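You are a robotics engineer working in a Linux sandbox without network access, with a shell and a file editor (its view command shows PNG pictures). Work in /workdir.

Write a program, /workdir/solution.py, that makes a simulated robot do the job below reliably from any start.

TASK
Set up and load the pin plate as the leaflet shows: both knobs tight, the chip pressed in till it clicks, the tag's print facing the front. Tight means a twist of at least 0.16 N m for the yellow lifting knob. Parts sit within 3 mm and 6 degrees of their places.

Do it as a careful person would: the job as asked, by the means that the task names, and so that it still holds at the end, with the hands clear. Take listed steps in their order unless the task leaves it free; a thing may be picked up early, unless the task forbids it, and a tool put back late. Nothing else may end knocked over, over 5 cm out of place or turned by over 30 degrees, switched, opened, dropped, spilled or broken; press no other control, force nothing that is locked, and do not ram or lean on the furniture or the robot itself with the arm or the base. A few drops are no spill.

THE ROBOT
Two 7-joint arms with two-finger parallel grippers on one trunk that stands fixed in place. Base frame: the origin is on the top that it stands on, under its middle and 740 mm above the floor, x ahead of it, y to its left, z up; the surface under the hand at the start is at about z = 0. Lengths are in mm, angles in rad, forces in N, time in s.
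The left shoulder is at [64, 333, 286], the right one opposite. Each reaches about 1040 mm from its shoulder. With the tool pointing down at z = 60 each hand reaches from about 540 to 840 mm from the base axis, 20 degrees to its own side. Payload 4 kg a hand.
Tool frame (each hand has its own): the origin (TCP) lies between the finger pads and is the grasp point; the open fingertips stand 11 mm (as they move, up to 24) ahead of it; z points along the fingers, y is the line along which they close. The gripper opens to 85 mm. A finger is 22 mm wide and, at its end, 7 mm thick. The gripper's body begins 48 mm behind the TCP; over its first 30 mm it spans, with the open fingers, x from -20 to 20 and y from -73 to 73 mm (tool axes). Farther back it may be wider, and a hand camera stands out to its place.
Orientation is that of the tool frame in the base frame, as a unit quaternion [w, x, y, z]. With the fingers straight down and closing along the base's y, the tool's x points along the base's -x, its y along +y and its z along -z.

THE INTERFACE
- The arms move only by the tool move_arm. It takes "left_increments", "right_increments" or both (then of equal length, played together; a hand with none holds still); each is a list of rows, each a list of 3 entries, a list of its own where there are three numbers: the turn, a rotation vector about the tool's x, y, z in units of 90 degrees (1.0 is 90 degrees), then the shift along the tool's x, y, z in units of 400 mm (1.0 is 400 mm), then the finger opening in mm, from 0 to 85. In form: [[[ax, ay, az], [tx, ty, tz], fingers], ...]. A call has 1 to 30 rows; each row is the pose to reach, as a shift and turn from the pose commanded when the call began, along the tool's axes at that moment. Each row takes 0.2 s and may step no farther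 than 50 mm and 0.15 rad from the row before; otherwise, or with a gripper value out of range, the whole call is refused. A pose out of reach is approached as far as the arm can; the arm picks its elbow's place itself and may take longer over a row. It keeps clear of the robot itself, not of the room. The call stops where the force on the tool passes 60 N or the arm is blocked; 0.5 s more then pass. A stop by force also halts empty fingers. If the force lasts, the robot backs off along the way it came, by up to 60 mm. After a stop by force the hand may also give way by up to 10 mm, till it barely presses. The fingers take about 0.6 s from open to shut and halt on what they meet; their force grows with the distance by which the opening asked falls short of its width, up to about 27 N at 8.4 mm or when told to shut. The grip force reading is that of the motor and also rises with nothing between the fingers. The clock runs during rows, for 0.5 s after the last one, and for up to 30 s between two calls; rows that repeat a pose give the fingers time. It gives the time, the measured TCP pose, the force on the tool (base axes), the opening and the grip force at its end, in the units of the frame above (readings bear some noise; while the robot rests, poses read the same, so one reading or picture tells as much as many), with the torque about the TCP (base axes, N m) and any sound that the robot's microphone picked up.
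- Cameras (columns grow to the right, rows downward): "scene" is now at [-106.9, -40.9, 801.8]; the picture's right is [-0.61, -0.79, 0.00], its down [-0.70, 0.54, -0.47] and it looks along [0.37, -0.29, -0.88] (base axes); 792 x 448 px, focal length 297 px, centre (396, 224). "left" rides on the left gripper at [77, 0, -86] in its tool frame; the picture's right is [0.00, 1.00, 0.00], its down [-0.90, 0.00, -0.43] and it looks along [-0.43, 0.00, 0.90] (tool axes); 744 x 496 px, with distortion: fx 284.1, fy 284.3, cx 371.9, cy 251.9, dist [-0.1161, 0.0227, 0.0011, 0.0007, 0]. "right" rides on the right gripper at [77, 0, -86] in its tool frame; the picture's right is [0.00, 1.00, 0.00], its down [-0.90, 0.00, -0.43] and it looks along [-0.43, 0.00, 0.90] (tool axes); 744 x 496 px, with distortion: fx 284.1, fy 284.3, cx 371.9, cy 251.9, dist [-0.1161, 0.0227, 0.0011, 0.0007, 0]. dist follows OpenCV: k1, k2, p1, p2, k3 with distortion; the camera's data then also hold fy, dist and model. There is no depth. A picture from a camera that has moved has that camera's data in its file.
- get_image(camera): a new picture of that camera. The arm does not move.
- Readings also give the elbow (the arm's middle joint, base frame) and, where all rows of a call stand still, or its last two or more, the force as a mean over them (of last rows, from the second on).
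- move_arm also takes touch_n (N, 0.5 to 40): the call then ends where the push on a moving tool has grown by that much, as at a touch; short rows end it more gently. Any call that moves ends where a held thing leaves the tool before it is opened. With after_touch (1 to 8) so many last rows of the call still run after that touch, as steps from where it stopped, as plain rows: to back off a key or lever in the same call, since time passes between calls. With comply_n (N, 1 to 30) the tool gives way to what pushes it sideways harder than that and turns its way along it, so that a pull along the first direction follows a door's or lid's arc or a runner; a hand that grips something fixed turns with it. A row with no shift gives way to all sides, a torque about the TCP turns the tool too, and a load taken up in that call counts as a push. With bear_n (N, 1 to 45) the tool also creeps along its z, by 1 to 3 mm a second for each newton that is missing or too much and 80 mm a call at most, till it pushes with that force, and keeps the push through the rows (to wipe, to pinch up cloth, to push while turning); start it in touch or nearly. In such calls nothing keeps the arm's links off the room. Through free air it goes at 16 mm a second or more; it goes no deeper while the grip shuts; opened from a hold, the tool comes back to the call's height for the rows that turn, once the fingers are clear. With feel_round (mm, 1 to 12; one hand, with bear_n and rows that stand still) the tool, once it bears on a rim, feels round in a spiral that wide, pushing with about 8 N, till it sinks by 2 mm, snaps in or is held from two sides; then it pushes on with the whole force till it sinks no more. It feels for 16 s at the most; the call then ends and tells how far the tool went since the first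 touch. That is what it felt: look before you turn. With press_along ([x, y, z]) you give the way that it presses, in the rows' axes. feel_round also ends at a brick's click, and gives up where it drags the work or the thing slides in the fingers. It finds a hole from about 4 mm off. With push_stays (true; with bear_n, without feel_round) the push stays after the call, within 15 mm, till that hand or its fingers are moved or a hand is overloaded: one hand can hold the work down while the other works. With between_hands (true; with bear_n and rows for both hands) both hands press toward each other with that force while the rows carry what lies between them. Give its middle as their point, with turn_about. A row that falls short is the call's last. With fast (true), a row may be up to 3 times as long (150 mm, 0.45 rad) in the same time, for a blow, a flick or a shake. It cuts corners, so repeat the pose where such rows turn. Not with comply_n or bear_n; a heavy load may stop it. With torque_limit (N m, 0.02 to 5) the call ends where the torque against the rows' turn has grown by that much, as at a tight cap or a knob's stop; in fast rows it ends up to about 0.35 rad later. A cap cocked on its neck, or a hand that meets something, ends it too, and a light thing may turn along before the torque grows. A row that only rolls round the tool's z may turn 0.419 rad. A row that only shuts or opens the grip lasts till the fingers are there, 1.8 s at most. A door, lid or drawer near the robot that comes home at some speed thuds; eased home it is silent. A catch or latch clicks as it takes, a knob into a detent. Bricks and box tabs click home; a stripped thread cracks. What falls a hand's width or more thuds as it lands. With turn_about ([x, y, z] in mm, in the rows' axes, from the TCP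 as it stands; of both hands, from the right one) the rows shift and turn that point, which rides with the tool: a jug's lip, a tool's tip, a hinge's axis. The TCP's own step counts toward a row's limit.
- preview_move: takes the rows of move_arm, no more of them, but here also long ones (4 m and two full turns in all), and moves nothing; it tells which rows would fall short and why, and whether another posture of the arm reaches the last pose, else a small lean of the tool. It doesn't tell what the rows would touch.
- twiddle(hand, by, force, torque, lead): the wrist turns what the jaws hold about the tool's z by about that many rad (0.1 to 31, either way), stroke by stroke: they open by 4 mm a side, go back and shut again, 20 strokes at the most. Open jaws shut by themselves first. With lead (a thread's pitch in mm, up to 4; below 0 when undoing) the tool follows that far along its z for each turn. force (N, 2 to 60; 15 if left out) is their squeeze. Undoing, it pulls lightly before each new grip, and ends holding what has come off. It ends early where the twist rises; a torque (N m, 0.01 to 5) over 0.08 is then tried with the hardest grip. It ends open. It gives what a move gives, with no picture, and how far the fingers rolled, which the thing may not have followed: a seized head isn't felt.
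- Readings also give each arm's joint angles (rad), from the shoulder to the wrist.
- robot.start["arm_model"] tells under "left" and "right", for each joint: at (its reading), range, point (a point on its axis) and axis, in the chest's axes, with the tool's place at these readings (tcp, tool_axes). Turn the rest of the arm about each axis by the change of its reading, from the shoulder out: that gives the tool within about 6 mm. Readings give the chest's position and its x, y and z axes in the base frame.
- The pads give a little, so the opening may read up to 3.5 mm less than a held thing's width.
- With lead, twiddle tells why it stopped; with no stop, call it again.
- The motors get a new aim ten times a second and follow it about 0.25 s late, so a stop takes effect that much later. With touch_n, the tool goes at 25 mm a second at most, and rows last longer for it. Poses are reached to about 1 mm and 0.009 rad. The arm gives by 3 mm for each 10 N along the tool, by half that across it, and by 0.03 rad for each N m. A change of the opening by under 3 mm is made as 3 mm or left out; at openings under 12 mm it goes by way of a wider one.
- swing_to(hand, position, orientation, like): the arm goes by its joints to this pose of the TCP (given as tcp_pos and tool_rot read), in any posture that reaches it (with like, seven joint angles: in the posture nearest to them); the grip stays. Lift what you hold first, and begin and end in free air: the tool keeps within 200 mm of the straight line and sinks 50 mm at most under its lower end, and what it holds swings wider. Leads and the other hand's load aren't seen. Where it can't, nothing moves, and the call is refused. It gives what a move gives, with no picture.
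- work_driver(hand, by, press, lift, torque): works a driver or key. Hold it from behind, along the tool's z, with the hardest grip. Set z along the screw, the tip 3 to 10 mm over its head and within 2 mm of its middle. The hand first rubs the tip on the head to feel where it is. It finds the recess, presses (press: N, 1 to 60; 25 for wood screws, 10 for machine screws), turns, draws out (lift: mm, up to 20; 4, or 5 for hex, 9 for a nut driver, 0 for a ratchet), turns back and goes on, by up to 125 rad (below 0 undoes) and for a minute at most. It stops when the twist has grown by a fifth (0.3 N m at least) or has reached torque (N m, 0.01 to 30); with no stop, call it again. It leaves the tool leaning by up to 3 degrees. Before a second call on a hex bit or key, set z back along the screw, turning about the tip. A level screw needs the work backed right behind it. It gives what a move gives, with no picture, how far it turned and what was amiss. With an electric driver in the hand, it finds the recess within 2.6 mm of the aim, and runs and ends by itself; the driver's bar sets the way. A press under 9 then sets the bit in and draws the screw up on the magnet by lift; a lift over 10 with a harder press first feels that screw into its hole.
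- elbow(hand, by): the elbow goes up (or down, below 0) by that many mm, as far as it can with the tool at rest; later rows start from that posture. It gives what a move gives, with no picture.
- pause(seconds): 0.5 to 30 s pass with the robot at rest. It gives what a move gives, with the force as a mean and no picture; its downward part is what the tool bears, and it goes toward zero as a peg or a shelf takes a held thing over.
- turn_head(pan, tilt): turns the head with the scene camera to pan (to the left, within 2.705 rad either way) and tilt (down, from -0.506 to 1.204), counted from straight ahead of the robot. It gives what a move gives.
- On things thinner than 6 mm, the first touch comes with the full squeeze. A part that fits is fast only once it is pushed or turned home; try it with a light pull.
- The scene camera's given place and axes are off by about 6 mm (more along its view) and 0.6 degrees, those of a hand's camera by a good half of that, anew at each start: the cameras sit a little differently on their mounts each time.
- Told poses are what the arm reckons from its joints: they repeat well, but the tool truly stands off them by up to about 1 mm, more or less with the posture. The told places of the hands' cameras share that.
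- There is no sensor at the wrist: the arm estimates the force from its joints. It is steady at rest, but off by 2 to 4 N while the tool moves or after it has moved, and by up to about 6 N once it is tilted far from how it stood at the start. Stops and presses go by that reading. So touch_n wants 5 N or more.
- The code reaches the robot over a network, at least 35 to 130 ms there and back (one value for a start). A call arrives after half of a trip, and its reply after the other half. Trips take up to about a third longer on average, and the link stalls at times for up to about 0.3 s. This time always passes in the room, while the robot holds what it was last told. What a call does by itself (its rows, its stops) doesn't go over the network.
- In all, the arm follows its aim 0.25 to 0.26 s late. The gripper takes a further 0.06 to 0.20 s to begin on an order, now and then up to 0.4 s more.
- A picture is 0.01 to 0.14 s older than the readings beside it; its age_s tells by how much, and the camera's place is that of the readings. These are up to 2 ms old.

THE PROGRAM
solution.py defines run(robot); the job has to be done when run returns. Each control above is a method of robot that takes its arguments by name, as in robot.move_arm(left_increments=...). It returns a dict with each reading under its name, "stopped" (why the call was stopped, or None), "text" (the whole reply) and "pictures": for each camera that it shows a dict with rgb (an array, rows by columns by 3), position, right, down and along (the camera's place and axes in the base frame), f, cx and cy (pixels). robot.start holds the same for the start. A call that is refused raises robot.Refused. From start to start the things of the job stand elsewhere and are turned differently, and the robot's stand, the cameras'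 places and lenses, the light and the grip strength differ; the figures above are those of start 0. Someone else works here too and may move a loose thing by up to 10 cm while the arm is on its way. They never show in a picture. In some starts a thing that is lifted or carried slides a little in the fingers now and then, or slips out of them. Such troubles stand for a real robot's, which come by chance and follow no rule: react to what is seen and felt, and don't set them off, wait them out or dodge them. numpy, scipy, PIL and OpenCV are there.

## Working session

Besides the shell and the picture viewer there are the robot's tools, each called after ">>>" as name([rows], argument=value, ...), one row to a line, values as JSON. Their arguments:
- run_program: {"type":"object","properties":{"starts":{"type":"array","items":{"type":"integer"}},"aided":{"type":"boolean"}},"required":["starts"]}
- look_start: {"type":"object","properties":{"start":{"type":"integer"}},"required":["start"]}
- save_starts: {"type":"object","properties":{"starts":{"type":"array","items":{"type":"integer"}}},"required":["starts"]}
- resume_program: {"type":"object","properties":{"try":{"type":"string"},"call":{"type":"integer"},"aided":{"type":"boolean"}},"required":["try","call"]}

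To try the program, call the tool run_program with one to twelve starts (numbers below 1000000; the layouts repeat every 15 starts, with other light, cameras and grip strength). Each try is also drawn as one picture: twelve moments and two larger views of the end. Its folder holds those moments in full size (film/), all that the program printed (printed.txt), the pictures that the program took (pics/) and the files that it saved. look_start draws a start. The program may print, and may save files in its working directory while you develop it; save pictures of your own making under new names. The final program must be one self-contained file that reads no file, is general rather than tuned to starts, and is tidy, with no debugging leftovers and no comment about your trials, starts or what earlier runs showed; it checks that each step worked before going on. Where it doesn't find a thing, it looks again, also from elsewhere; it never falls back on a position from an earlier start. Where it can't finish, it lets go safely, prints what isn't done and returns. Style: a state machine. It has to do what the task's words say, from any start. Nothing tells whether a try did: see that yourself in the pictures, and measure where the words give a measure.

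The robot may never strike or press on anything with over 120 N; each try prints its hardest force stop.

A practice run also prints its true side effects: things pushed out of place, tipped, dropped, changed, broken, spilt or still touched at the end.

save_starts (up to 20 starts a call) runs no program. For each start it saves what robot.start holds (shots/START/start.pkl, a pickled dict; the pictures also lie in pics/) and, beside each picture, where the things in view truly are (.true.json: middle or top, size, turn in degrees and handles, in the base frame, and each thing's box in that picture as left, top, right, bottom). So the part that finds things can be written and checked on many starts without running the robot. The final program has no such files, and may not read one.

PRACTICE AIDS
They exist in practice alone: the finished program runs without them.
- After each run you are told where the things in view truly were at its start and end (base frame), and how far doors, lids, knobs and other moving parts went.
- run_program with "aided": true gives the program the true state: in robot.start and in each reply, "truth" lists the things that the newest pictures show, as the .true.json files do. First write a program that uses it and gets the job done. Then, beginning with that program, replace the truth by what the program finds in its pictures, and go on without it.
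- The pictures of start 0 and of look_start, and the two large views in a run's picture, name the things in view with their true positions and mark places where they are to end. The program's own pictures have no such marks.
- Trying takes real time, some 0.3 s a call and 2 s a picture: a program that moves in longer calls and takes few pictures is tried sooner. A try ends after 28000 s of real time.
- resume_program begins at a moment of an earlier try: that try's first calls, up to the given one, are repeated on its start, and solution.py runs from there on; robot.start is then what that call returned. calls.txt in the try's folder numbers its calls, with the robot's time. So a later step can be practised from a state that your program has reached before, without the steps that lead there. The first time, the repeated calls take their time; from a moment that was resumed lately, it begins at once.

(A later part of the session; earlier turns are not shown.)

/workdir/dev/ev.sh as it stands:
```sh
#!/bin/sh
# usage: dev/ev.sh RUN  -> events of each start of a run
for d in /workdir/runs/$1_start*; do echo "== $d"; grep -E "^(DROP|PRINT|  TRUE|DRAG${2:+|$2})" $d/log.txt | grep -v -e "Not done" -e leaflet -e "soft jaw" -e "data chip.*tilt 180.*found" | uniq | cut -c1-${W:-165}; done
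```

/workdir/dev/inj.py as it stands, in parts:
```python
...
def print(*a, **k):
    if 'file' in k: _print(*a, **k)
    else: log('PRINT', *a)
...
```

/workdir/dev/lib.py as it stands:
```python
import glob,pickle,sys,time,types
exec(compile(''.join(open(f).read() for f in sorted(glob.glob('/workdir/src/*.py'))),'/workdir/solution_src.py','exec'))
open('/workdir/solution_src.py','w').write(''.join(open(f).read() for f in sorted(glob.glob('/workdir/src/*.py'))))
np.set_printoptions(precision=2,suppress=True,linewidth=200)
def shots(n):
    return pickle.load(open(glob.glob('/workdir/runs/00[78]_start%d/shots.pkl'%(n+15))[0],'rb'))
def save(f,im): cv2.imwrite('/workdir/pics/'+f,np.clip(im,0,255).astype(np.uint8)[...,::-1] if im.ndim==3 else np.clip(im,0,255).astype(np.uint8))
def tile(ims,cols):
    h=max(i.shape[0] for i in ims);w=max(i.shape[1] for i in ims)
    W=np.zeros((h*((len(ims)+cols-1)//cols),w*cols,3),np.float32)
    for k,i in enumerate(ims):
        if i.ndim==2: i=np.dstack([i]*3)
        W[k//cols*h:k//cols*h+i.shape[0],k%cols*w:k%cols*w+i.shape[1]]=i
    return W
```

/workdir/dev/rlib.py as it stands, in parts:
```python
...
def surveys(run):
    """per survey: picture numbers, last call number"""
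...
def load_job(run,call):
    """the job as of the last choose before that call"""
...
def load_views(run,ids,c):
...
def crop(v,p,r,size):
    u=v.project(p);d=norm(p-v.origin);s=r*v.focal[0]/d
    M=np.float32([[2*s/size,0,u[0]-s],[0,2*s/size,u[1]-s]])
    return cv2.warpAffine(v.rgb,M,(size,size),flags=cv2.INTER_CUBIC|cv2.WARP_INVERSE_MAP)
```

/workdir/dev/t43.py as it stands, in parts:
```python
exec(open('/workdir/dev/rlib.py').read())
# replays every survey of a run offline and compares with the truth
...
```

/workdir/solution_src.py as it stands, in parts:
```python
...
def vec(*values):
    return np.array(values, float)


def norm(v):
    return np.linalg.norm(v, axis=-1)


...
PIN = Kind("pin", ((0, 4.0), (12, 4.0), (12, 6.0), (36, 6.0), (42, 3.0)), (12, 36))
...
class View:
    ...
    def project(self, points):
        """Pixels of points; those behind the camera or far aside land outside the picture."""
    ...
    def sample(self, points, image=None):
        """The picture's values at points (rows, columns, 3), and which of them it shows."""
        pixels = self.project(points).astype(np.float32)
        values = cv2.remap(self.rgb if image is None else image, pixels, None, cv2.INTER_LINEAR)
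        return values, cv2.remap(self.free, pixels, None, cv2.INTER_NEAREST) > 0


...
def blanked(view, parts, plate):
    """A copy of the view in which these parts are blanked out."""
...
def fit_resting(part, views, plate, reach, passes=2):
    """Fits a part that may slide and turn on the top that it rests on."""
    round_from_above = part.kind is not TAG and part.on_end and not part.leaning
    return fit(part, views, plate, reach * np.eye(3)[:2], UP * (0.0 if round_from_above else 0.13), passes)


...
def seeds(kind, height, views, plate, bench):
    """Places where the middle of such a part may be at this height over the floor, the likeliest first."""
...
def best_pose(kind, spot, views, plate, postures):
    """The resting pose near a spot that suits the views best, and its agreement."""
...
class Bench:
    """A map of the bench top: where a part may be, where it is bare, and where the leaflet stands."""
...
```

```bash
cd /workdir && cat src/60_job.py
```

```text
# ------------------------------------------------------- the state machine

MOST_SETBACKS, MOST_MOVES, MOST_DRAGS = 20, 70, 8
PITCH = 1.25
# Well over the 0.16 N m asked for, as the wrist's torque reading is rough.
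TIGHT = 0.33
CHIP_PUSH = 25.0


class Job:
    """Each state is a method that returns the next state; a Setback leads to `recover`."""

    def __init__(self, robot):
        self.cell = Cell(robot)
        self.goals, self.stuck = [], []
        self.goal = self.move = self.station = self.focus = None
        self.held = False
        self.setbacks = self.fruitless = self.moves = self.drags = self.checked_step = 0

    def run(self):
        state = self.survey
        while state:
            try:
                state = state()
            except (Setback, ArithmeticError, LookupError, ValueError, cv2.error) as setback:
                print(f"{state.__name__}: {setback}")
                self.setbacks += 1
                self.fruitless += 1
                state = self.recover if self.setbacks <= MOST_SETBACKS + 2 else None
        self.report()

    def report(self):
        for goal in self.goals:
            if not goal.done:
                x, y = self.cell.plate.local(goal.place.foot)
                print(f"Not done: the {goal.place.kind.name} at ({x:.0f}, {y:.0f}) on the plate.")
        if not self.goals:
            print("Nothing is done: the plate was not found.")
        elif all(goal.done for goal in self.goals):
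            print("The pin plate is set up and loaded.")

    # ---- taking stock

    def survey(self):
        """Looks at everything afresh; after setbacks in a row, from other places."""
        cell = self.cell
        views = cell.look_around(60.0 * (self.fruitless > 1), self.focus)
        if not self.goals:
            root = cell.hands["right"].arm.root
            self.goals = sorted(leaflet_goals(cell.plate), key=lambda goal: (goal.step, norm(goal.place.foot - root)))
        loose, cell.parts, self.stuck = self.loose(), [], []
        for part in loose:
            found, score = fit_resting(part, views, cell.plate, 2)
            if score > CERTAIN and not part.upright:
                cell.parts.append(found)
        placed = [goal.place for goal in self.goals if goal.part]
        for goal in self.goals:
            others = [place for place in placed if place is not goal.place]
            self._review(goal, [view for view in views if in_sight(goal.place.head, view.origin, others, 3)] or views)
        for rack in rack_places(cell.plate):
            score = fit_resting(rack.place, views, cell.plate, 1.5)[1]
            if score > SEEN and not self._taken(rack.place):
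                self._note([second_look(rack.place, score, views, cell.plate)], views)
        for kind in KINDS:
            if self._missing(kind) > 0:
                self._note(search(kind, self._missing(kind), views, cell.plate, cell.bench, cell.parts), views)
        for kind in KINDS:
            if self._missing(kind) > 0 and self.fruitless:
                self._note(search_askew(kind, views, cell.plate, cell.bench, cell.parts), views)
        self.checked_step = min((goal.step for goal in self.goals if not goal.done), default=None)
        return self.choose if self.checked_step else self.leave

    def loose(self):
        return [part for part in self.cell.parts if not any(goal.part is part for goal in self.goals)]

    def _missing(self, kind):
        return sum(goal.place.kind is kind for goal in self.goals) - sum(part.kind is kind for part in self.cell.parts)

    def _note(self, parts, views):
        self.cell.parts += [read_tag(part, views) if part.kind is TAG else part for part in parts]

    def _taken(self, place):
        return any(part.kind is place.kind and overlap(place, part) for part in self.cell.parts)

    def _sighting(self, goal, views):
        """The part at a goal, anywhere from proud of it to home, and its agreement."""
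        shifts = np.diag([1.2, 1.2, goal.proud / 2])
        return fit(goal.place.moved(goal.proud / 2 * UP), views, self.cell.plate, shifts)

    def _review(self, goal, views):
        """Notes whether the views show the goal filled."""
        part, score = self._sighting(goal, views)
        coloured = share(views, part.head[None, None] - 3 * UP, COLOURS[part.kind]).max() > 0.4
        goal.part = None
        if (score > STAYED if goal.done else score > SEEN and coloured) and not self._taken(goal.place):
            self._note([second_look(part, score, views, self.cell.plate)], views)
            part = self.cell.parts[-1]
            if not part.leaning and norm(turn_of(part.frame.T @ goal.place.frame)) < 0.5:
                goal.part = part
        goal.done = goal.part is not None and (goal.done or not goal.proud)

    def choose(self):
        """Takes up a goal of the earliest step that is not done, once a survey has confirmed the steps before."""
        self.station = None
        waiting = [goal for goal in self.goals if not goal.done]
        if not waiting or waiting[0].step > self.checked_step:
            return self.survey
        self.moves += 1
        if self.moves > MOST_MOVES:
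            return self.leave
        waiting = [goal for goal in waiting if goal.step == waiting[0].step]
        for goal in waiting:
            if goal.part:
                self.goal = goal
                return self.press if goal.place.kind is CHIP else self.tighten
        self.cell.holds = {}
        self.move = next(filter(None, self._moves(waiting)), None)
        if not self.move:
            raise Setback(f"no {waiting[0].place.kind.name} is in sight and in reach")
        return self.fetch if isinstance(self.move, Transfer) else self.drag

    def _moves(self, waiting):
        """Tries to plan transfers and drags, the most wanted first. Parts that do not stand upright
        need the most room, so they lead. One that nothing helps has to wait for the next survey."""
        cell = self.cell
        movable = [part for part in cell.parts if not any(goal.part is part and goal.proud for goal in self.goals)]
        easiest = {goal.place.kind: goal for goal in self.goals if not goal.done}
        for upright in (False, True):
            parts = [part for part in self.loose() if part.upright == upright and part.kind in easiest and part not in self.stuck]
            parts = [part for part in parts if not upright or easiest[part.kind] in waiting]
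            yield from (cell.plan([part for part in parts if part.kind is goal.place.kind], goal) for goal in waiting)
            yield from (cell.relay(part, easiest[part.kind]) for part in parts)
            yield from (cell.drag(part) for part in parts if self.drags < MOST_DRAGS)
            yield from (cell.make_room(part, easiest[part.kind], movable) for part in parts)
            self.stuck += parts

    # ---- moving a part

    def fetch(self):
        """Closes in on the part with two looks, and grips it."""
        cell, transfer = self.cell, self.move
        self.station, hand, part = transfer.pick, transfer.pick.hand, transfer.part
        cell.arrive(transfer.pick, transfer.opening)
        views = [cell.picture(hand)]
        pos, axes = self._sight_part(views, 7)
        tips = carry(hand_balls(transfer.opening), pos, axes)[:, 2].min() - 4
        hover = max((part.balls()[:, 2] + part.balls()[:, 3]).max() + 3 - tips, 15)
        hand.move(pos + hover * UP, axes)
        views.append(cell.picture(hand))
        pos, axes = self._sight_part(views, 3)
        hand.move(pos + hover * UP, axes)
        if hand.touch(pos, force=10) and hand.pos[2] > pos[2] + 2:
            raise Setback(f"the fingers met something at the {part.kind.name}")
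        hand.grip(0)
        self._check_grip()
        self.held = True
        for goal in self.goals:
            if goal.part is part:
                goal.part, goal.done = None, False
        return self.lift

    def _sight_part(self, views, reach):
        """Finds the part again near where it was, and gives the tool pose that grips it."""
        transfer, plate = self.move, self.cell.plate
        others, middles = [other for other in self.cell.parts if other is not transfer.part], transfer.part.balls()[:, :3]
        views = [view for view in views if in_sight(middles, view.origin, others, 0).mean() > 0.3] or views[:1]
        views = [blanked(view, [other for other in others if not in_sight(middles, view.origin, [other], 2).all()], plate)
                 for view in views]
        part, _ = fit_resting(transfer.part, views, plate, reach)
        if fit_resting(part, views[-1:], plate, 1)[1] < 0.9 * SEEN:
            raise Setback(f"the {part.kind.name} is not where it was")
        transfer.part.put(part)
        pos, axes = transfer.grasp.poses(part)
        nearest = np.einsum("nij,ij->n", axes, transfer.pick.axes).argmax()
        return pos[nearest], axes[nearest]

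    def _check_grip(self):
        if not self.move.gripped:
            raise Setback(f"the jaws do not hold the {self.move.part.kind.name} as they should")

    def lift(self):
        hand = self.move.pick.hand
        pos = hand.aim[0]
        hand.move(pos + 16 * UP, step=6)
        hand.move(pos + self.move.pick.rise * UP)
        self._check_grip()
        return self.carry

    def carry(self):
        transfer = self.move
        self.station, hand = transfer.place, transfer.place.hand
        self.cell.go(hand, transfer.place.above, np.r_[hand_balls(hand.opening), transfer.grasp.part.balls()], transfer.part)
        self._check_grip()
        return self.seat

    def seat(self):
        """Lowers the part till it bears, and feels for the hole if it stands on the rim."""
        transfer = self.move
        hand, goal = transfer.place.hand, transfer.goal
        aim = transfer.place.pos + self.cell.bias(hand, goal.place.middle) * (goal.step > 0)
        hand.heard = ""
        hand.move(aim + transfer.place.rise * UP, transfer.place.axes)
        hand.touch(aim - 8 * UP)
        self._check_grip()
        if goal.screwed:
            return self.thread
        if goal.proud:
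            hand.push(CHIP_PUSH)
        elif goal.depth > 5 and not self._is_in(hand, aim, goal):
            hand.bear_down(12, 2, feel_round=4)
            if not self._is_in(hand, aim, goal):
                raise Setback(f"the {goal.place.kind.name} does not go in")
        return self.release

    @staticmethod
    def _is_in(hand, aim, goal):
        """Whether the part has entered its hole. A hand that stays high may stand on
        the rim, or the part has slid down in the jaws: then the hole holds it from the sides."""
        aside = 3 * hand.axes[:, 1]
        return hand.pos[2] - aim[2] < goal.depth - 6 or hand.follows(3 * UP, 3 * UP - aside, 3 * UP + aside) < 3.8

    def thread(self):
        """Starts the knob on its stud, and tries it with a light pull."""
        hand = self.move.place.hand
        for sink in (1.5, 4.0):
            hand.roll(STROKE / 2, sink)
            if hand.follows(5 * UP) < 2:
                return self.release
            hand.roll(-STROKE / 2)
        raise Setback("the knob has not caught its thread")

    def release(self):
        """Lets go, and checks from above that the part stayed where it was put."""
        cell, transfer = self.cell, self.move
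        hand, goal, part = transfer.place.hand, transfer.goal, transfer.part
        hand.grip(transfer.opening)
        self.held = False
        home = not goal.proud or part.kind is CHIP and "snap" in hand.heard
        part.put(goal.place if home else goal.entry)
        self._rise(hand, transfer.place)
        view = cell.anchor(cell.picture(hand))
        if goal.step:
            found, score = self._sighting(goal, [view])
        else:
            found, score = fit_resting(part, [view], cell.plate, 12)
            part.put(found)
        if score < STAYED:
            raise Setback(f"the {part.kind.name} did not stay where it was put")
        if goal.step:
            goal.part, goal.done = part, home
            self.fruitless, self.focus = 0, None
        return self.choose

    @staticmethod
    def _rise(hand, station):
        hand.move(hand.aim[0] + 20 * UP, step=10)
        hand.move(station.pos + station.rise * UP)

    def drag(self):
        """Drags a part that the jaws cannot get around into the open."""
        cell, drag = self.cell, self.move
        self.station, hand = drag.station, drag.station.hand
        self.drags += 1
        cell.arrive(drag.station, 0)
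        aim = drag.station.pos + cell.bias(hand, drag.part.middle)
        hand.move(aim + drag.station.rise * UP, drag.station.axes)
        if not hand.touch(vec(*aim[:2], aim[2] - drag.part.span[1] + drag.part.middle[2]), force=6):
            raise Setback(f"the {drag.part.kind.name} is not where it was")
        hand.move(hand.aim[0] - 2 * UP)
        hand.move(hand.aim[0] + drag.shift, step=4)
        self.focus, self.station = hand.pos, None
        self._rise(hand, drag.station)
        return self.survey

    # ---- making parts fast

    def press(self):
        """Presses the chip with the shut fingertips till it clicks. One that sinks
        to the pocket's floor without a click is upside down."""
        cell, goal = self.cell, self.goal
        self.station = station = cell.tip_station(goal.part, goal.place.head, 0, 0, TIP_LEANS)
        cell.arrive(station, 0)
        hand = station.hand
        aim = station.pos + cell.bias(hand, goal.place.head)
        hand.heard = ""
        hand.move(aim + station.rise * UP, station.axes)
        if not hand.touch(aim - 10 * UP, force=6):
            raise Setback("the chip is not in its pocket")
        hand.push(CHIP_PUSH)
        home = hand.pos[2] < aim[2] + 2.5
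        self._rise(hand, station)
        if "snap" in hand.heard:
            goal.part.put(goal.place)
            goal.done = True
        else:
            goal.part.put(goal.place.moved(np.zeros(3), vec(0, np.pi, 0)) if home else goal.entry)
            goal.part = None
        return self.choose

    def tighten(self):
        """Runs the knob down stroke by stroke with a light grip, till it resists a firm one."""
        cell, goal = self.cell, self.goal
        opening = 2 * KNOB.radius + 12
        neck = vec(*goal.place.foot[:2], goal.ground + 3)
        self.station = station = cell.tip_station(goal.part, neck, 2 * KNOB.radius, opening, roll=STROKE)
        cell.arrive(station, opening)
        hand = station.hand
        aim = station.pos + cell.bias(hand, goal.place.head)
        hand.move(aim + station.rise * UP, station.axes)
        if hand.touch(aim, force=10):
            raise Setback("the fingers met something at the knob")
        stroke = next((angle for angle in STROKE * vec(1, 0.75, 0.5, 0.25) if hand.can_roll(angle)), None)
        if stroke is None:
            raise Setback("the wrist cannot turn the knob")
        start, frame = hand.aim
        for count in range(int(2 * np.pi * (goal.proud / PITCH + 4) / stroke)):
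            if self._resists(hand):
                goal.part.put(goal.place)
                goal.done = True
                break
            hand.grip(2 * KNOB.radius - 3)
            rest = stroke - turn_of(frame.T @ hand.aim[1])[2]
            hand.roll(rest, sink=PITCH * rest / (2 * np.pi))
            hand.grip(opening)
            # Each stroke starts at another part of the knob's lobes.
            hand.roll((count + 1) % 3 * np.pi / 12 - stroke, sink=hand.aim[0][2] - start[2])
        hand.grip(opening)
        self._rise(hand, station)
        if not goal.done:
            raise Setback("the knob does not get tight")
        return self.choose

    @staticmethod
    def _resists(hand):
        """Grips hard and turns by small steps: True if the twist is over TIGHT for two of them, or far over it."""
        hand.grip(0)
        if abs(hand.opening - 2 * KNOB.radius) > 4:
            raise Setback("the jaws do not hold the knob")
        slack, twists = hand.twist, []
        for _ in range(5):
            hand.roll(0.02)
            twists.append(hand.twist - slack)
            if twists[-1] > 1.5 * TIGHT:
                return True
            if len(twists) > 1 and not TIGHT / 2 < min(twists[-2:]) < TIGHT:
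                break
        return min(twists[-2:]) >= TIGHT

    # ---- when something has gone wrong, and at the end

    def recover(self):
        """Finds another way to set down what is still held. Else it lets go, and gets both hands up."""
        cell = self.cell
        if self.station:
            cell.shunned.append(self.station)
            self.focus, self.station = self.station.hand.pos, None
        if self.held:
            hand, self.held = self.move.pick.hand, False
            hand.grip(0)
            if hand.opening > 1 and self.setbacks <= MOST_SETBACKS and self._reroute():
                self.held = True
                return self.carry
            if hand.opening > 1:
                hand.touch(hand.aim[0] - min(hand.pos[2], 110) * UP)
        for hand in cell.hands.values():
            if hand.asked < max(hand.opening - 1, 1):
                hand.grip(hand.opening + 8)
            self._get_up(hand, hand_balls(hand.opening))
        return self.survey if self.setbacks <= MOST_SETBACKS and self.fruitless < 8 else self.leave

    def _get_up(self, hand, balls):
        lowest = (carry(balls, hand.pos, hand.axes)[:, 2] - balls[:, 3]).min()
        if lowest < self.cell.travel_height:
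            hand.move(hand.aim[0] + (self.cell.travel_height + 4 - lowest) * UP, step=10)

    def _reroute(self):
        """Gives the held part another way to its goal if this is its first setback, or else to a halt."""
        cell, transfer = self.cell, self.move
        hand, part, grasp = transfer.pick.hand, transfer.part, transfer.grasp
        transfer.setbacks += 1
        if transfer.setbacks > 4:
            return False
        goals = [transfer.goal] if transfer.setbacks == 1 and transfer.gripped else []
        goals += sorted([*cell.halts(part, True), *cell.halts(part, False)], key=lambda halt: halt.ground)
        cell.holds = {}
        transfer.opening += max(hand.opening - grasp.width, 0)
        grasp.width = hand.opening
        for goal in goals:
            places = cell.holding(hand, part, grasp, transfer.opening, goal.entry, goal.screwed * STROKE / 2)
            if places:
                self._get_up(hand, np.r_[hand_balls(hand.opening), grasp.part.balls()])
                transfer.goal, transfer.place = goal, min(places, key=lambda place: place.cost_from(hand.joints))
                return True
        return False

    def leave(self):
        for hand in self.cell.hands.values():
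            self.cell.park(hand)
        return None


def run(robot):
    Job(robot).run()
```

```bash
cd /workdir && W=220 dev/ev.sh 027 FETCH | head -170
```

```text
== /workdir/runs/027_start45
FETCH pin [ 215.5 -631.8   25. ]->[ 174. -182.   38.] RELAY lying left c5.0 open24 pick(l56 h-90) place(l-34 h118) foot[-20.  -0.  39.]
DROP 0 pin at [ 174.04 -181.95    0.03] local [-27.11 207.86] yaw 118
  TRUE nest pin [164.0, -219.0, 6.0] tilt 90 yaw 93.0 found 1.1 [-1.   -0.05  0.  ]
DRAG
  TRUE nest pin [129.0, -212.0, 6.0] tilt 90 yaw 92.0 found 1.1 [-1.   -0.04  0.  ]
FETCH pin [ 130.1 -211.9    6. ]L->[280. -46.   6.] RELAY lying left c1.7 open54 pick(l0 h92) place(l0 h90) foot[-7. 21. 18.]
FETCH pin [281. -42.   6.]L->[ 132.6 -337.8   29. ] left c5.4 open24 pick(l-34 h-180) place(l56 h-165) foot[-20.  -0.  39.]
FETCH pin [ 215.5 -667.8   25. ]->[ 184.9 -215.1   38. ] RELAY lying right c4.0 open24 pick(l-34 h-105) place(l56 h144) foot[ 8. -0. 44.]
DROP 1 pin at [ 184.86 -215.15    0.03] local [-16.31 174.65] yaw 324
  TRUE nest pin [162.0, -221.0, 6.0] tilt 90 yaw 95.0 found 1.6 [1.  0.1 0. ]
DRAG
  TRUE nest pin [141.0, -216.0, 6.0] tilt 90 yaw 95.0 found 1.6 [1.   0.09 0.  ]
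FETCH pin [ 142.6 -216.3    6. ]L->[280. -46.   6.] RELAY lying left c1.8 open54 pick(l-0 h95) place(l-0 h90) foot[ -7. -21.  18.]
FETCH pin [281.3 -45.9   6. ]L->[ 166.6 -318.2   29. ] right c3.7 open24 pick(l45 h-180) place(l-45 h30) foot[14. -0. 43.]
FETCH pin [ 251.5 -667.8   25. ]->[ 260.1 -601.3   38. ] RELAY lying right c3.5 open24 pick(l34 h30) place(l-56 h63) foot[-8. -0. 44.]
DROP 2 pin at [ 260.14 -601.32    0.03] local [  58.69 -211.57] yaw 63
  TRUE nest pin [248.0, -594.0, 9.0] tilt 101 yaw -60.0 found 3.3 [0.81 0.59 0.  ]
FETCH pin [ 249.4 -594.5    6. ]L->[ 166.6 -357.5   29. ] right c3.4 open24 pick(l45 h-144) place(l-45 h-15) foot[14. -0. 43.]
PRINT seat the pin does not go in
PRINT release the pin did not stay where it was put
  TRUE nest pin [172.0, -361.0, 26.0] tilt 90 yaw 45.0 found 1.1 [-0.7   0.71  0.  ]
FETCH pin [ 173.  -360.6   26. ]L->[280. -38.   6.] RELAY lying right c4.8 open24 pick(l34 h134) place(l34 h0) foot[-22.  -0.  11.]
FETCH pin [281.9 -37.7   6. ]L->[ 166.6 -357.5   29. ] right c4.1 open24 pick(l45 h-179) place(l-45 h-75) foot[14. -0. 43.]
== /workdir/runs/027_start46
FETCH pin [ 213.6 -718.5   24.6]->[ 309.9 -312.5   37.6] RELAY lying right c5.7 open24 pick(l56 h60) place(l-34 h75) foot[-19.  -0.  39.]
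PRINT setup failed the right arm fell short: stopped in row 3 (right hand): the held thing left the tool; the commanded pose is now the measured one
DROP 0 pin at [ 309.92 -312.47   -0.39] local [109.52 128.23] yaw 75
  TRUE nest pin [235.0, -705.0, 22.0] tilt 90 yaw -95.0 found 3.1 [-1.    0.02  0.  ]
FETCH pin [ 232.  -704.8   21.6]L->[274.  -96.    5.6] RELAY lying right c3.4 open24 pick(l0 h-1) place(l0 h0) foot[23. -0. 20.]
PRINT carry the right arm did not arrive: stopped (right hand): the held thing left the tool; the commanded pose is now the measured one
  TRUE nest pin [274.0, -608.0, 6.0] tilt 90 yaw -92.0 MISSED 77.8 [0. 0. 1.]
  TRUE yellow lifting knob [39.0, -234.0, 15.0] tilt 0 yaw 69.0 MISSED 147.9 [0. 0. 1.]
FETCH pin [ 285.7 -682.7   24.6]->[ 131.6 -388.3   28.6] right c3.3 open24 pick(l56 h-135) place(l56 h180) foot[-24.  -0.  32.]
FETCH pin [ 285.6 -718.7   24.6]->[ 165.6 -368.8   28.6] right c2.2 open24 pick(l45 h-150) place(l45 h180) foot[-22.  -0.  35.]
FETCH pin [ 249.7 -682.6   24.6]->[ 165.6 -408.1   28.6] right c2.6 open24 pick(l56 h-135) place(l56 h150) foot[-24.  -0.  32.]
FETCH pin [ 249.6 -718.6   24.6]->[ 139.7 -467.5   28.6] right c1.7 open24 pick(l34 h-165) place(l34 h135) foot[-19.  -0.  37.]
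FETCH pin [ 213.7 -682.5   24.6]->[ 232.  -363.7   28.6] right c1.8 open24 pick(l34 h-165) place(l34 h180) foot[-19.  -0.  37.]
PRINT carry the right arm did not arrive: stopped (right hand): the held thing left the tool; the commanded pose is now the measured one
  TRUE nest pin [274.0, -608.0, 6.0] tilt 90 yaw -92.0 MISSED 44.4 [0.06 1.   0.  ]
  TRUE nest pin [239.0, -589.0, 26.0] tilt 90 yaw -4.0 found 0.5 [0.06 1.   0.  ]
FETCH pin [ 239.2 -588.8   25.6]L->[ 232.  -363.7   28.6] left c3.3 open24 pick(l45 h-94) place(l-45 h120) foot[14. -0. 43.]
FETCH pin [ 286.6 -198.7   24.6]->[ 231.9 -413.4   28.6] left c2.5 open24 pick(l11 h-45) place(l11 h-75) foot[-7. -0. 40.]
FETCH pin [ 286.7 -162.7   24.6]->[ 139.6 -517.2   28.6] right c2.6 open24 pick(l-22 h-15) place(l-22 h-60) foot[14. -0. 39.]
FETCH pin [ 250.7 -162.6   24.6]->[ 182.7 -492.5   28.6] left c2.9 open24 pick(l45 h-150) place(l45 h-120) foot[-22.  -0.  35.]
FETCH pin [ 250.6 -198.6   24.6]->[ 275.  -388.6   28.6] left c1.4 open24 pick(l22 h-165) place(l22 h-120) foot[-14.  -0.  39.]
FETCH pin [ 214.7 -162.5   24.6]->[ 223.3 -492.5   28.6] left c2.7 open24 pick(l45 h-150) place(l45 h-120) foot[-22.  -0.  35.]
FETCH pin [ 214.6 -198.5   24.6]->[ 257.4 -472.9   28.6] left c2.2 open24 pick(l34 h180) place(l34 h-105) foot[-19.  -0.  37.]
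PRINT choose no pin is in sight and in reach
  TRUE nest pin [274.0, -608.0, 6.0] tilt 90 yaw -92.0 MISSED 128.3 [0. 0. 1.]
PRINT choose no pin is in sight and in reach
== /workdir/runs/027_start48
FETCH pin [ 213.5 -631.2   24.8]->[ 179.9 -188.9   37.8] RELAY lying left c3.9 open24 pick(l56 h-90) place(l-34 h167) foot[-19.  -0.  39.]
DROP 0 pin at [ 179.9  -188.87   -0.19] local [-20.09 200.3 ] yaw 167
  TRUE nest pin [178.0, -187.0, 6.0] tilt 90 yaw -100.0 found 1.0 [-0.99  0.17  0.  ]
FETCH pin [ 177.1 -186.6    5.8]L->[ 358.  -308.     5.8] RELAY lying left c2.4 open54 pick(l-11 h-100) place(l-11 h90) foot[  7. -21.  18.]
FETCH pin [ 357.9 -305.7    5.8]L->[ 131.1 -337.1   28.8] right c4.6 open24 pick(l-34 h-0) place(l56 h180) foot[-20.  -0.  39.]
PRINT fetch the pin is not where it was
  TRUE nest pin [314.0, -370.0, 6.0] tilt 90 yaw -22.0 found 0.7 [0.38 0.92 0.  ]
FETCH pin [ 313.9 -369.3    5.8]L->[ 131.1 -337.1   28.8] left c5.2 open18 pick(l45 h-113) place(l-45 h15) foot[14. -0. 43.]
FETCH pin [ 213.4 -667.2   24.8]->[ 248.4 -570.6   37.8] RELAY lying right c4.0 open24 pick(l45 h75) place(l-45 h-92) foot[-14.  -0.  43.]
DROP 1 pin at [ 248.41 -570.61   -0.19] local [  48.86 -181.36] yaw 268
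  TRUE nest pin [249.0, -572.0, 6.0] tilt 90 yaw 1.0 found 0.5 [ 0.02 -1.    0.  ]
FETCH pin [ 248.6 -571.7    5.8]L->[ 165.2 -317.5   28.8] right c4.4 open24 pick(l-34 h-89) place(l56 h-150) foot[-20.  -0.  39.]
FETCH pin [ 285.4 -667.3   24.8]->[ 273.1 -585.8   37.8] RELAY lying right c3.0 open24 pick(l45 h165) place(l-45 h-124) foot[-14.  -0.  43.]
DROP 2 pin at [ 273.07 -585.82   -0.19] local [  73.54 -196.54] yaw 236
  TRUE nest pin [277.0, -584.0, 6.0] tilt 90 yaw 147.0 found 1.1 [-0.54 -0.84  0.  ]
FETCH pin [ 276.2 -583.3    5.8]L->[ 356.  -350.     5.8] RELAY lying right c2.0 open24 pick(l11 h-123) place(l11 h-90) foot[-22.  -0.  17.]
FETCH pin [ 359.2 -349.6    5.8]L->[ 165.1 -356.8   28.8] right c3.7 open24 pick(l45 h90) place(l-45 h-15) foot[14. -0. 43.]
PRINT carry the right arm did not arrive: stopped (right hand): the held thing left the tool; the commanded pose is now the measured one
  TRUE nest pin [336.0, -458.0, 6.0] tilt 90 yaw 174.0 found 0.7 [-0.1  -0.99  0.  ]
FETCH pin [ 335.3 -458.1    5.8]L->[ 165.1 -356.8   28.8] right c3.4 open24 pick(l-34 h-96) place(l56 h105) foot[-20.  -0.  39.]
== /workdir/runs/027_start49
FETCH pin [ 213.3 -630.8   25.1]->[ 308.4 -268.7   38.1] RELAY lying left c6.0 open18 pick(l56 h-90) place(l-34 h87) foot[-20.  -0.  39.]
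DROP 0 pin at [ 308.41 -268.66    0.13] local [108.9  120.19] yaw 87
  TRUE nest pin [308.0, -271.0, 6.0] tilt 90 yaw 179.0 found 1.8 [0.03 1.   0.  ]
FETCH pin [ 307.2 -269.4    6.1]L->[ 354.  -364.     6.1] RELAY lying left c2.4 open54 pick(l11 h-2) place(l11 h-90) foot[-7. 21. 18.]
FETCH pin [ 353.6 -363.9    6.1]L->[ 130.8 -336.8   29.1] right c4.6 open24 pick(l-34 h1) place(l56 h180) foot[-20.  -0.  39.]
FETCH pin [ 213.3 -666.8   25.1]->[ 204.2 -566.    38.1] RELAY lying right c3.1 open24 pick(l45 h75) place(l-45 h37) foot[-14.  -0.  43.]
DROP 1 pin at [ 204.2  -565.97    0.13] local [   4.85 -177.18] yaw 37
  TRUE nest pin [244.0, -588.0, 6.0] tilt 90 yaw 61.0 found 0.6 [ 0.88 -0.48  0.  ]
FETCH pin [ 244.1 -587.4    6.1]L->[ 356.  -344.     6.1] RELAY lying right c3.6 open54 pick(l-0 h61) place(l-0 h-0) foot[ -7. -21.  18.]
PRINT carry the right arm did not arrive: stopped (right hand): the held thing left the tool; the commanded pose is now the measured one
  TRUE nest pin [344.0, -427.0, 6.0] tilt 90 yaw 11.0 found 0.8 [ 0.2  -0.98  0.  ]
FETCH pin [ 343.5 -426.4    6.1]L->[ 164.8 -317.1   29.1] right c3.5 open24 pick(l-34 h-78) place(l56 h135) foot[-20.  -0.  39.]
FETCH pin [ 249.3 -666.8   25.1]->[ 309.7 -331.1   38.1] RELAY lying right c4.4 open24 pick(l45 h15) place(l-45 h86) foot[-14.  -0.  43.]
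DROP 2 pin at [ 309.69 -331.06    0.13] local [110.21  57.79] yaw 86
  TRUE nest pin [311.0, -335.0, 6.0] tilt 90 yaw 175.0 found 2.1 [0.08 1.   0.  ]
FETCH pin [ 310.3 -333.1    6.1]L->[ 354.  -414.     6.1] RELAY lying right c2.4 open54 pick(l-0 h-5) place(l-0 h-90) foot[-7. 21. 18.]
PRINT lift the right arm fell short: stopped in row 3 (right hand): the held thing left the tool; the commanded pose is now the measured one
  TRUE nest pin [309.0, -351.0, 6.0] tilt 90 yaw 174.0 found 1.4 [0.11 0.99 0.  ]
FETCH pin [ 308.3 -349.8    6.1]L->[ 354.  -436.     6.1] RELAY lying left c2.8 open54 pick(l22 h-6) place(l22 h-90) foot[-8. 21. 19.]
FETCH pin [ 353.7 -429.6    6.1]L->[ 164.8 -356.4   29.1] right c3.7 open24 pick(l45 h-180) place(l-45 h-30) foot[14. -0. 43.]
== /workdir/runs/027_start51
FETCH pin [ 213.8 -632.9   24.7]->[ 306.9 -416.9   37.7] RELAY lying left c4.3 open24 pick(l56 h-90) place(l-34 h88) foot[-19.  -0.  39.]
DROP 0 pin at [ 306.91 -416.88   -0.34] local [107.12 -25.94] yaw 88
  TRUE nest pin [306.0, -417.0, 6.0] tilt 90 yaw 179.0 found 1.0 [0.03 1.   0.  ]
FETCH pin [ 305.8 -417.9    5.7]L->[276.  -44.    5.7] RELAY lying right c2.7 open54 pick(l-0 h-1) place(l-0 h-90) foot[-7. 21. 18.]
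FETCH pin [275.  -49.7   5.7]L->[ 131.1 -338.9   28.7] right c4.8 open24 pick(l-34 h-0) place(l56 h180) foot[-20.  -0.  39.]
FETCH pin [ 213.8 -668.9   24.7]->[ 247.7 -562.2   37.7] RELAY lying right c4.7 open24 pick(l-45 h-105) place(l45 h169) foot[14. -0. 43.]
DROP 1 pin at [ 247.73 -562.23   -0.34] local [  47.94 -171.29] yaw 349
  TRUE nest pin [249.0, -563.0, 6.0] tilt 90 yaw 80.0 found 1.2 [ 0.99 -0.17  0.  ]
FETCH pin [ 249.1 -564.2    5.7]L->[204.  -28.    5.7] RELAY lying right c2.5 open54 pick(l0 h-100) place(l0 h180) foot[-7. 21. 18.]
FETCH pin [204.3 -28.7   5.7]L->[ 165.1 -319.3   28.7] left c4.6 open24 pick(l34 h90) place(l-56 h60) foot[20. -0. 39.]
FETCH pin [ 249.8 -632.9   24.7]->[ 241.2 -606.4   37.7] RELAY lying right c4.5 open24 pick(l45 h-0) place(l-45 h-26) foot[-14.  -0.  43.]
DROP 2 pin at [ 241.25 -606.42   -0.34] local [  41.46 -215.49] yaw 334
  TRUE nest pin [233.0, -563.0, 6.0] tilt 90 yaw 117.0 MISSED 89.6 [0. 0. 1.]
FETCH pin [ 213.8 -112.9   24.7]->[ 165.1 -358.6   28.7] left c2.3 open24 pick(l-11 h-45) place(l-11 h30) foot[ 7. -0. 40.]
FETCH pin [ 249.8 -668.9   24.7]->[ 139.4 -418.1   28.7] right c3.0 open24 pick(l-34 h180) place(l-34 h-60) foot[19. -0. 37.]
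FETCH pin [ 285.8 -632.9   24.7]->[ 139.4 -467.8   28.7] right c2.2 open24 pick(l-22 h-90) place(l-22 h-60) foot[14. -0. 39.]
FETCH pin [ 285.8 -668.9   24.7]->[ 182.5 -442.9   28.7] right c2.2 open24 pick(l-22 h-0) place(l-22 h-45) foot[14. -0. 39.]
FETCH pin [ 213.8 -148.9   24.7]->[ 231.4 -314.1   28.7] left c1.3 open24 pick(l0 h165) place(l0 h150) foot[ 0. -0. 39.]
FETCH pin [ 249.8 -148.9   24.7]->[ 231.4 -363.8   28.7] left c1.7 open24 pick(l11 h-135) place(l11 h-120) foot[-7. -0. 40.]
FETCH pin [ 285.8 -148.9   24.7]->[ 223.1 -442.9   28.7] left c2.7 open24 pick(l22 h-120) place(l22 h-105) foot[-14.  -0.  39.]
FETCH pin [ 249.8 -112.9   24.7]->[ 274.5 -338.9   28.7] left c1.4 open24 pick(l11 h-150) place(l11 h-120) foot[-7. -0. 40.]
FETCH pin [ 285.8 -112.9   24.7]->[ 257.1 -423.3   28.7] left c2.0 open24 pick(l22 h-150) place(l22 h-120) foot[-14.  -0.  39.]
PRINT choose no pin is in sight and in reach
  TRUE nest pin [233.0, -563.0, 6.0] tilt 90 yaw 117.0 MISSED 107.6 [0. 0. 1.]
PRINT choose no pin is in sight and in reach
  TRUE nest pin [233.0, -563.0, 6.0] tilt 90 yaw 117.0 MISSED 107.4 [0. 0. 1.]
  TRUE aluminium billet [48.0, -204.0, 30.0] tilt 0 yaw 142.0 MISSED 97.0 [0. 0. 1.]
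PRINT choose no pin is in sight and in reach
  TRUE nest pin [233.0, -563.0, 6.0] tilt 90 yaw 117.0 MISSED 107.6 [0. 0. 1.]
PRINT choose no pin is in sight and in reach
== /workdir/runs/027_start53
FETCH pin [ 213.5 -732.6   25.1]->[ 188.1 -302.1   38.1] RELAY lying right c5.0 open24 pick(l34 h-90) place(l-56 h-93) foot[-8. -0. 44.]
DROP 0 pin at [ 188.14 -302.08    0.08] local [-11.14 188.56] yaw 267
  TRUE nest pin [177.0, -284.0, 6.0] tilt 90 yaw 152.0 found 1.3 [-0.47 -0.88  0.  ]
FETCH pin [ 176.1 -284.9    6.1]L->[ 274.  -150.     6.1] RELAY lying left c2.2 open24 pick(l0 h62) place(l0 h0) foot[23. -0. 20.]
FETCH pin [ 275.3 -151.7    6.1]L->[ 164.7 -419.    29.1] left c3.6 open24 pick(l34 h0) place(l-56 h60) foot[20. -0. 39.]
FETCH pin [ 249.5 -732.6   25.1]->[ 190.3 -286.5   38.1] RELAY lying right c3.5 open24 pick(l34 h-30) place(l-56 h-23) foot[-8. -0. 44.]
DROP 1 pin at [ 190.28 -286.52    0.08] local [ -8.99 204.11] yaw 337
  TRUE nest pin [191.0, -288.0, 6.0] tilt 90 yaw 67.0 found 0.5 [ 0.92 -0.4   0.  ]
FETCH pin [ 191.1 -288.5    6.1]L->[ 130.6 -438.7   29.1] right c4.6 open18 pick(l45 h157) place(l-45 h-60) foot[14. -0. 43.]
FETCH pin [ 285.5 -768.6   25.1]->[ 182.9 -302.6   38.1] RELAY lying right c4.7 open24 pick(l34 h165) place(l-56 h-92) foot[-8. -0. 44.]
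DROP 2 pin at [ 182.94 -302.57    0.08] local [-16.34 188.06] yaw 268
  TRUE nest pin [142.0, -309.0, 6.0] tilt 90 yaw -160.0 found 1.3 [ 0.34 -0.94  0.  ]
FETCH pin [ 285.5 -732.6   25.1]->[ 164.7 -458.3   29.1] right c2.3 open24 pick(l-22 h-135) place(l-22 h-60) foot[14. -0. 39.]
FETCH pin [ 213.5 -768.6   25.1]->[ 231.  -413.8   29.1] right c2.2 open24 pick(l-22 h0) place(l-22 h-15) foot[14. -0. 39.]
FETCH pin [ 249.5 -768.6   25.1]->[ 139.  -517.8   29.1] right c2.0 open24 pick(l-11 h-60) place(l-11 h-60) foot[ 7. -0. 40.]
FETCH pin [ 285.3 -248.6   25.1]->[ 231.  -463.5   29.1] right c2.6 open24 pick(l-11 h30) place(l-11 h-45) foot[ 7. -0. 40.]
FETCH pin [ 285.2 -212.6   25.1]->[ 274.  -438.6   29.1] right c1.7 open24 pick(l-11 h15) place(l-11 h-30) foot[ 7. -0. 40.]
FETCH pin [ 249.2 -212.6   25.1]->[ 182.1 -542.6   29.1] right c2.6 open24 pick(l-11 h45) place(l-11 h-60) foot[ 7. -0. 40.]
FETCH pin [ 249.3 -248.6   25.1]->[ 139.1 -567.5   29.1] right c2.2 open24 pick(l-11 h15) place(l-11 h-60) foot[ 7. -0. 40.]
FETCH pin [ 213.2 -212.6   25.1]->[ 222.7 -542.6   29.1] right c2.6 open24 pick(l-11 h60) place(l-11 h-30) foot[ 7. -0. 40.]
FETCH pin [ 213.3 -248.6   25.1]->[ 256.7 -522.9   29.1] right c2.4 open24 pick(l-22 h30) place(l-22 h15) foot[14. -0. 39.]
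PRINT choose no pin is in sight and in reach
  TRUE nest pin [142.0, -309.0, 6.0] tilt 90 yaw -160.0 found 2.0 [ 0.34 -0.94  0.  ]
PRINT choose no pin is in sight and in reach
  TRUE nest pin [142.0, -309.0, 6.0] tilt 90 yaw -160.0 found 1.8 [ 0.34 -0.94  0.  ]
PRINT choose no pin is in sight and in reach
  TRUE nest pin [142.0, -309.0, 6.0] tilt 90 yaw -160.0 found 1.9 [ 0.34 -0.94  0.  ]
PRINT choose no pin is in sight and in reach
```

```bash
cd /workdir && cat dev/t43.py | head -50; cat > dev/t51.py <<'EOF'
exec(open('/workdir/dev/rlib.py').read())
import sys
run=sys.argv[1];p=vec(*map(float,sys.argv[2].split(',')));k=int(sys.argv[3])
ids,call=surveys(run)[k]
J=load_job(run,call);c=J.cell
V,T=load_views(run,ids,c)
print(ids,[o for o in T if norm(vec(*o['centre'])-p)<10])
ims=[]
for v in V:
    u=v.project(p)
    if 0<u[0]<744 and 0<u[1]<496:
        im=crop(v,p,50,300).clip(0,255).astype(np.uint8).copy();cv2.putText(im,'%.0f %s'%(norm(v.origin-p),v.sample(p[None,None])[1][0,0]),(3,15),0,.5,(255,0,0));ims.append(im)
while len(ims)%5: ims.append(np.zeros((300,300,3),np.uint8))
cv2.imwrite('/workdir/pics/'+sys.argv[4],np.vstack([np.hstack(ims[i:i+5]) for i in range(0,len(ims),5)])[...,::-1])
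EOF
export OPENBLAS_NUM_THREADS=1; python3 dev/t51.py 027_start46 274,-608,6 -1 a.png; python3 dev/t51.py 027_start51 233,-563,6 -1 b.png
```

```text
exec(open('/workdir/dev/rlib.py').read())
# replays every survey of a run offline and compares with the truth
for run in sys.argv[1:]:
    for n,(ids,call) in enumerate(surveys(run)):
        J=load_job(run,call);c=J.cell
        V,T=load_views(run,ids,c)
        if not V: continue
        c.look_around=lambda s,f:V;J.fruitless=1;t0=time.process_time()
        c.bench=Bench(V,c.plate,[np.zeros(3),c.hands['right'].arm.root])
        J.survey();msg=[]
        for o in T:
            k=NAMES[o['name']];d=min([norm(p.middle-o['centre']) for p in c.parts if p.kind is k]+[99])
            if d>3.5: msg.append('MISS %s %s t%d d%.0f'%(k.name,o['centre'],o['tilt'],d))
        for p in c.parts:
            if p.leaning: msg.append('lean %s %s %s %s'%(p.kind.name,p.middle.round(),p.axis,[o['tilt'] for o in T if norm(p.middle-o['centre'])<8]))
        print(run[-2:],n,len(V),'parts',len(c.parts),'%.0fs'%(time.process_time()-t0),*msg,flush=True)
[102, 103, 104, 105, 106, 107, 108, 109, 110] [{'name': 'nest pin', 'centre': [274.0, -608.0, 6.0], 'size': [12.0, 12.0, 42.0], 'yaw': -92.0, 'tilt': 90, 'foot_top_z': [0.0, 13.0]}]
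[124, 125, 126, 127, 128, 129, 130, 131, 132] [{'name': 'nest pin', 'centre': [233.0, -563.0, 6.0], 'size': [12.0, 12.0, 42.0], 'yaw': 117.0, 'tilt': 90, 'foot_top_z': [-2.0, 14.0]}]
```

View /workdir/pics/a.png

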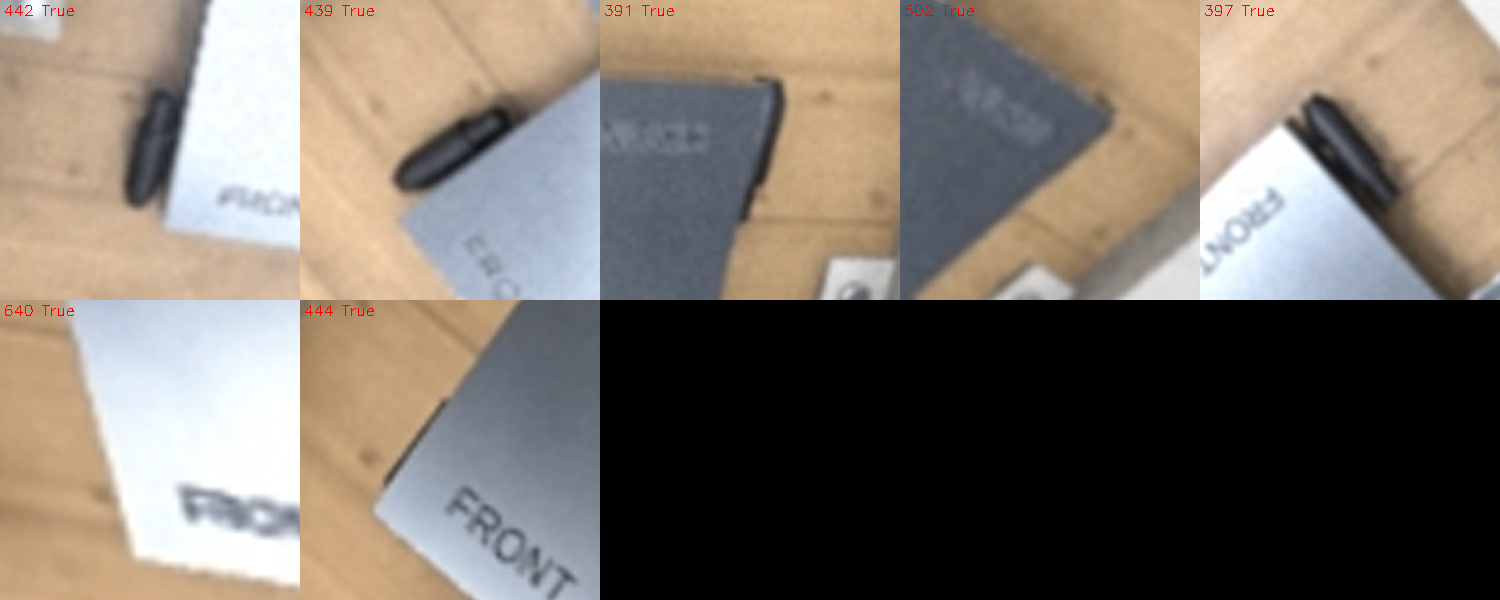

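View /workdir/pics/b.png

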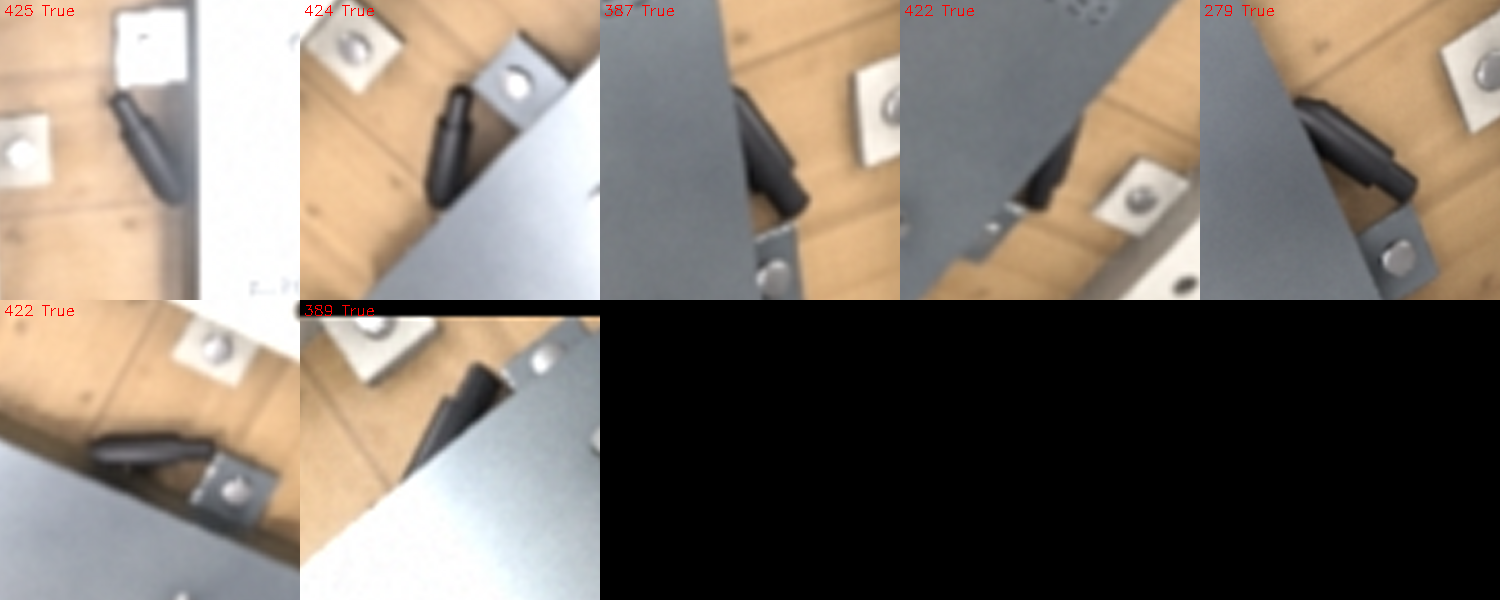

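```bash
cd /workdir && cat > dev/t52.py <<'EOF'
exec(open('/workdir/dev/rlib.py').read())
for run,p in (('027_start46',vec(274,-608,6)),('027_start51',vec(233,-563,6))):
  for k in (-1,-2,-3,-4):
    ids,call=surveys(run)[k]
    J=load_job(run,call);c=J.cell
    V,T=load_views(run,ids,c)
    c.bench=Bench(V,c.plate,[np.zeros(3),c.hands['right'].arm.root])
    known=[q for q in c.parts]
    W=[blanked(v,known,c.plate) for v in V]
    t0=time.time()
    S=list(itertools.islice(seeds(PIN,6,W,c.plate,c.bench),400))
    near=[(i,round(norm(s-p))) for i,s in enumerate(S) if norm(s-p)<20]
    part,score=best_pose(PIN,p,W,c.plate,[True]);part,score=fit_resting(part,W,c.plate,2)
    print(run,k,len(V),'seeds',len(S),near,'fit',part.middle,part.axis,'%.2f'%score,'%.1fs'%(time.time()-t0))
EOF
OPENBLAS_NUM_THREADS=1 python3 dev/t52.py
```

```text
027_start46 -1 9 seeds 168 [(95, 6), (113, 18), (126, 7)] fit [ 274.45 -608.44    5.61] [ 1.   -0.04  0.  ] 0.28 0.4s
027_start46 -2 13 seeds 169 [(74, 12), (88, 5), (132, 14)] fit [ 274.08 -608.32    5.61] [ 1.   -0.04  0.  ] 0.30 0.6s
027_start46 -3 13 seeds 136 [(55, 5), (58, 10), (68, 14)] fit [ 274.25 -608.5     5.61] [ 1.   -0.04  0.  ] 0.31 0.5s
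027_start46 -4 17 seeds 244 [] fit [ 276.56 -608.25    5.61] [ 0.99 -0.13  0.  ] 0.11 0.6s
027_start51 -1 9 seeds 93 [(14, 9), (46, 5)] fit [ 233.02 -563.33    5.66] [0.89 0.46 0.  ] 0.30 0.3s
027_start51 -2 9 seeds 102 [(11, 10), (35, 3)] fit [ 232.97 -563.34    5.66] [0.88 0.47 0.  ] 0.26 0.3s
027_start51 -3 9 seeds 159 [(32, 10), (91, 5), (121, 11)] fit [ 232.99 -563.26    5.66] [0.88 0.47 0.  ] 0.28 0.4s
027_start51 -4 13 seeds 165 [(36, 9), (65, 5), (98, 13)] fit [ 232.97 -563.44    5.66] [0.88 0.47 0.  ] 0.33 0.6s
```

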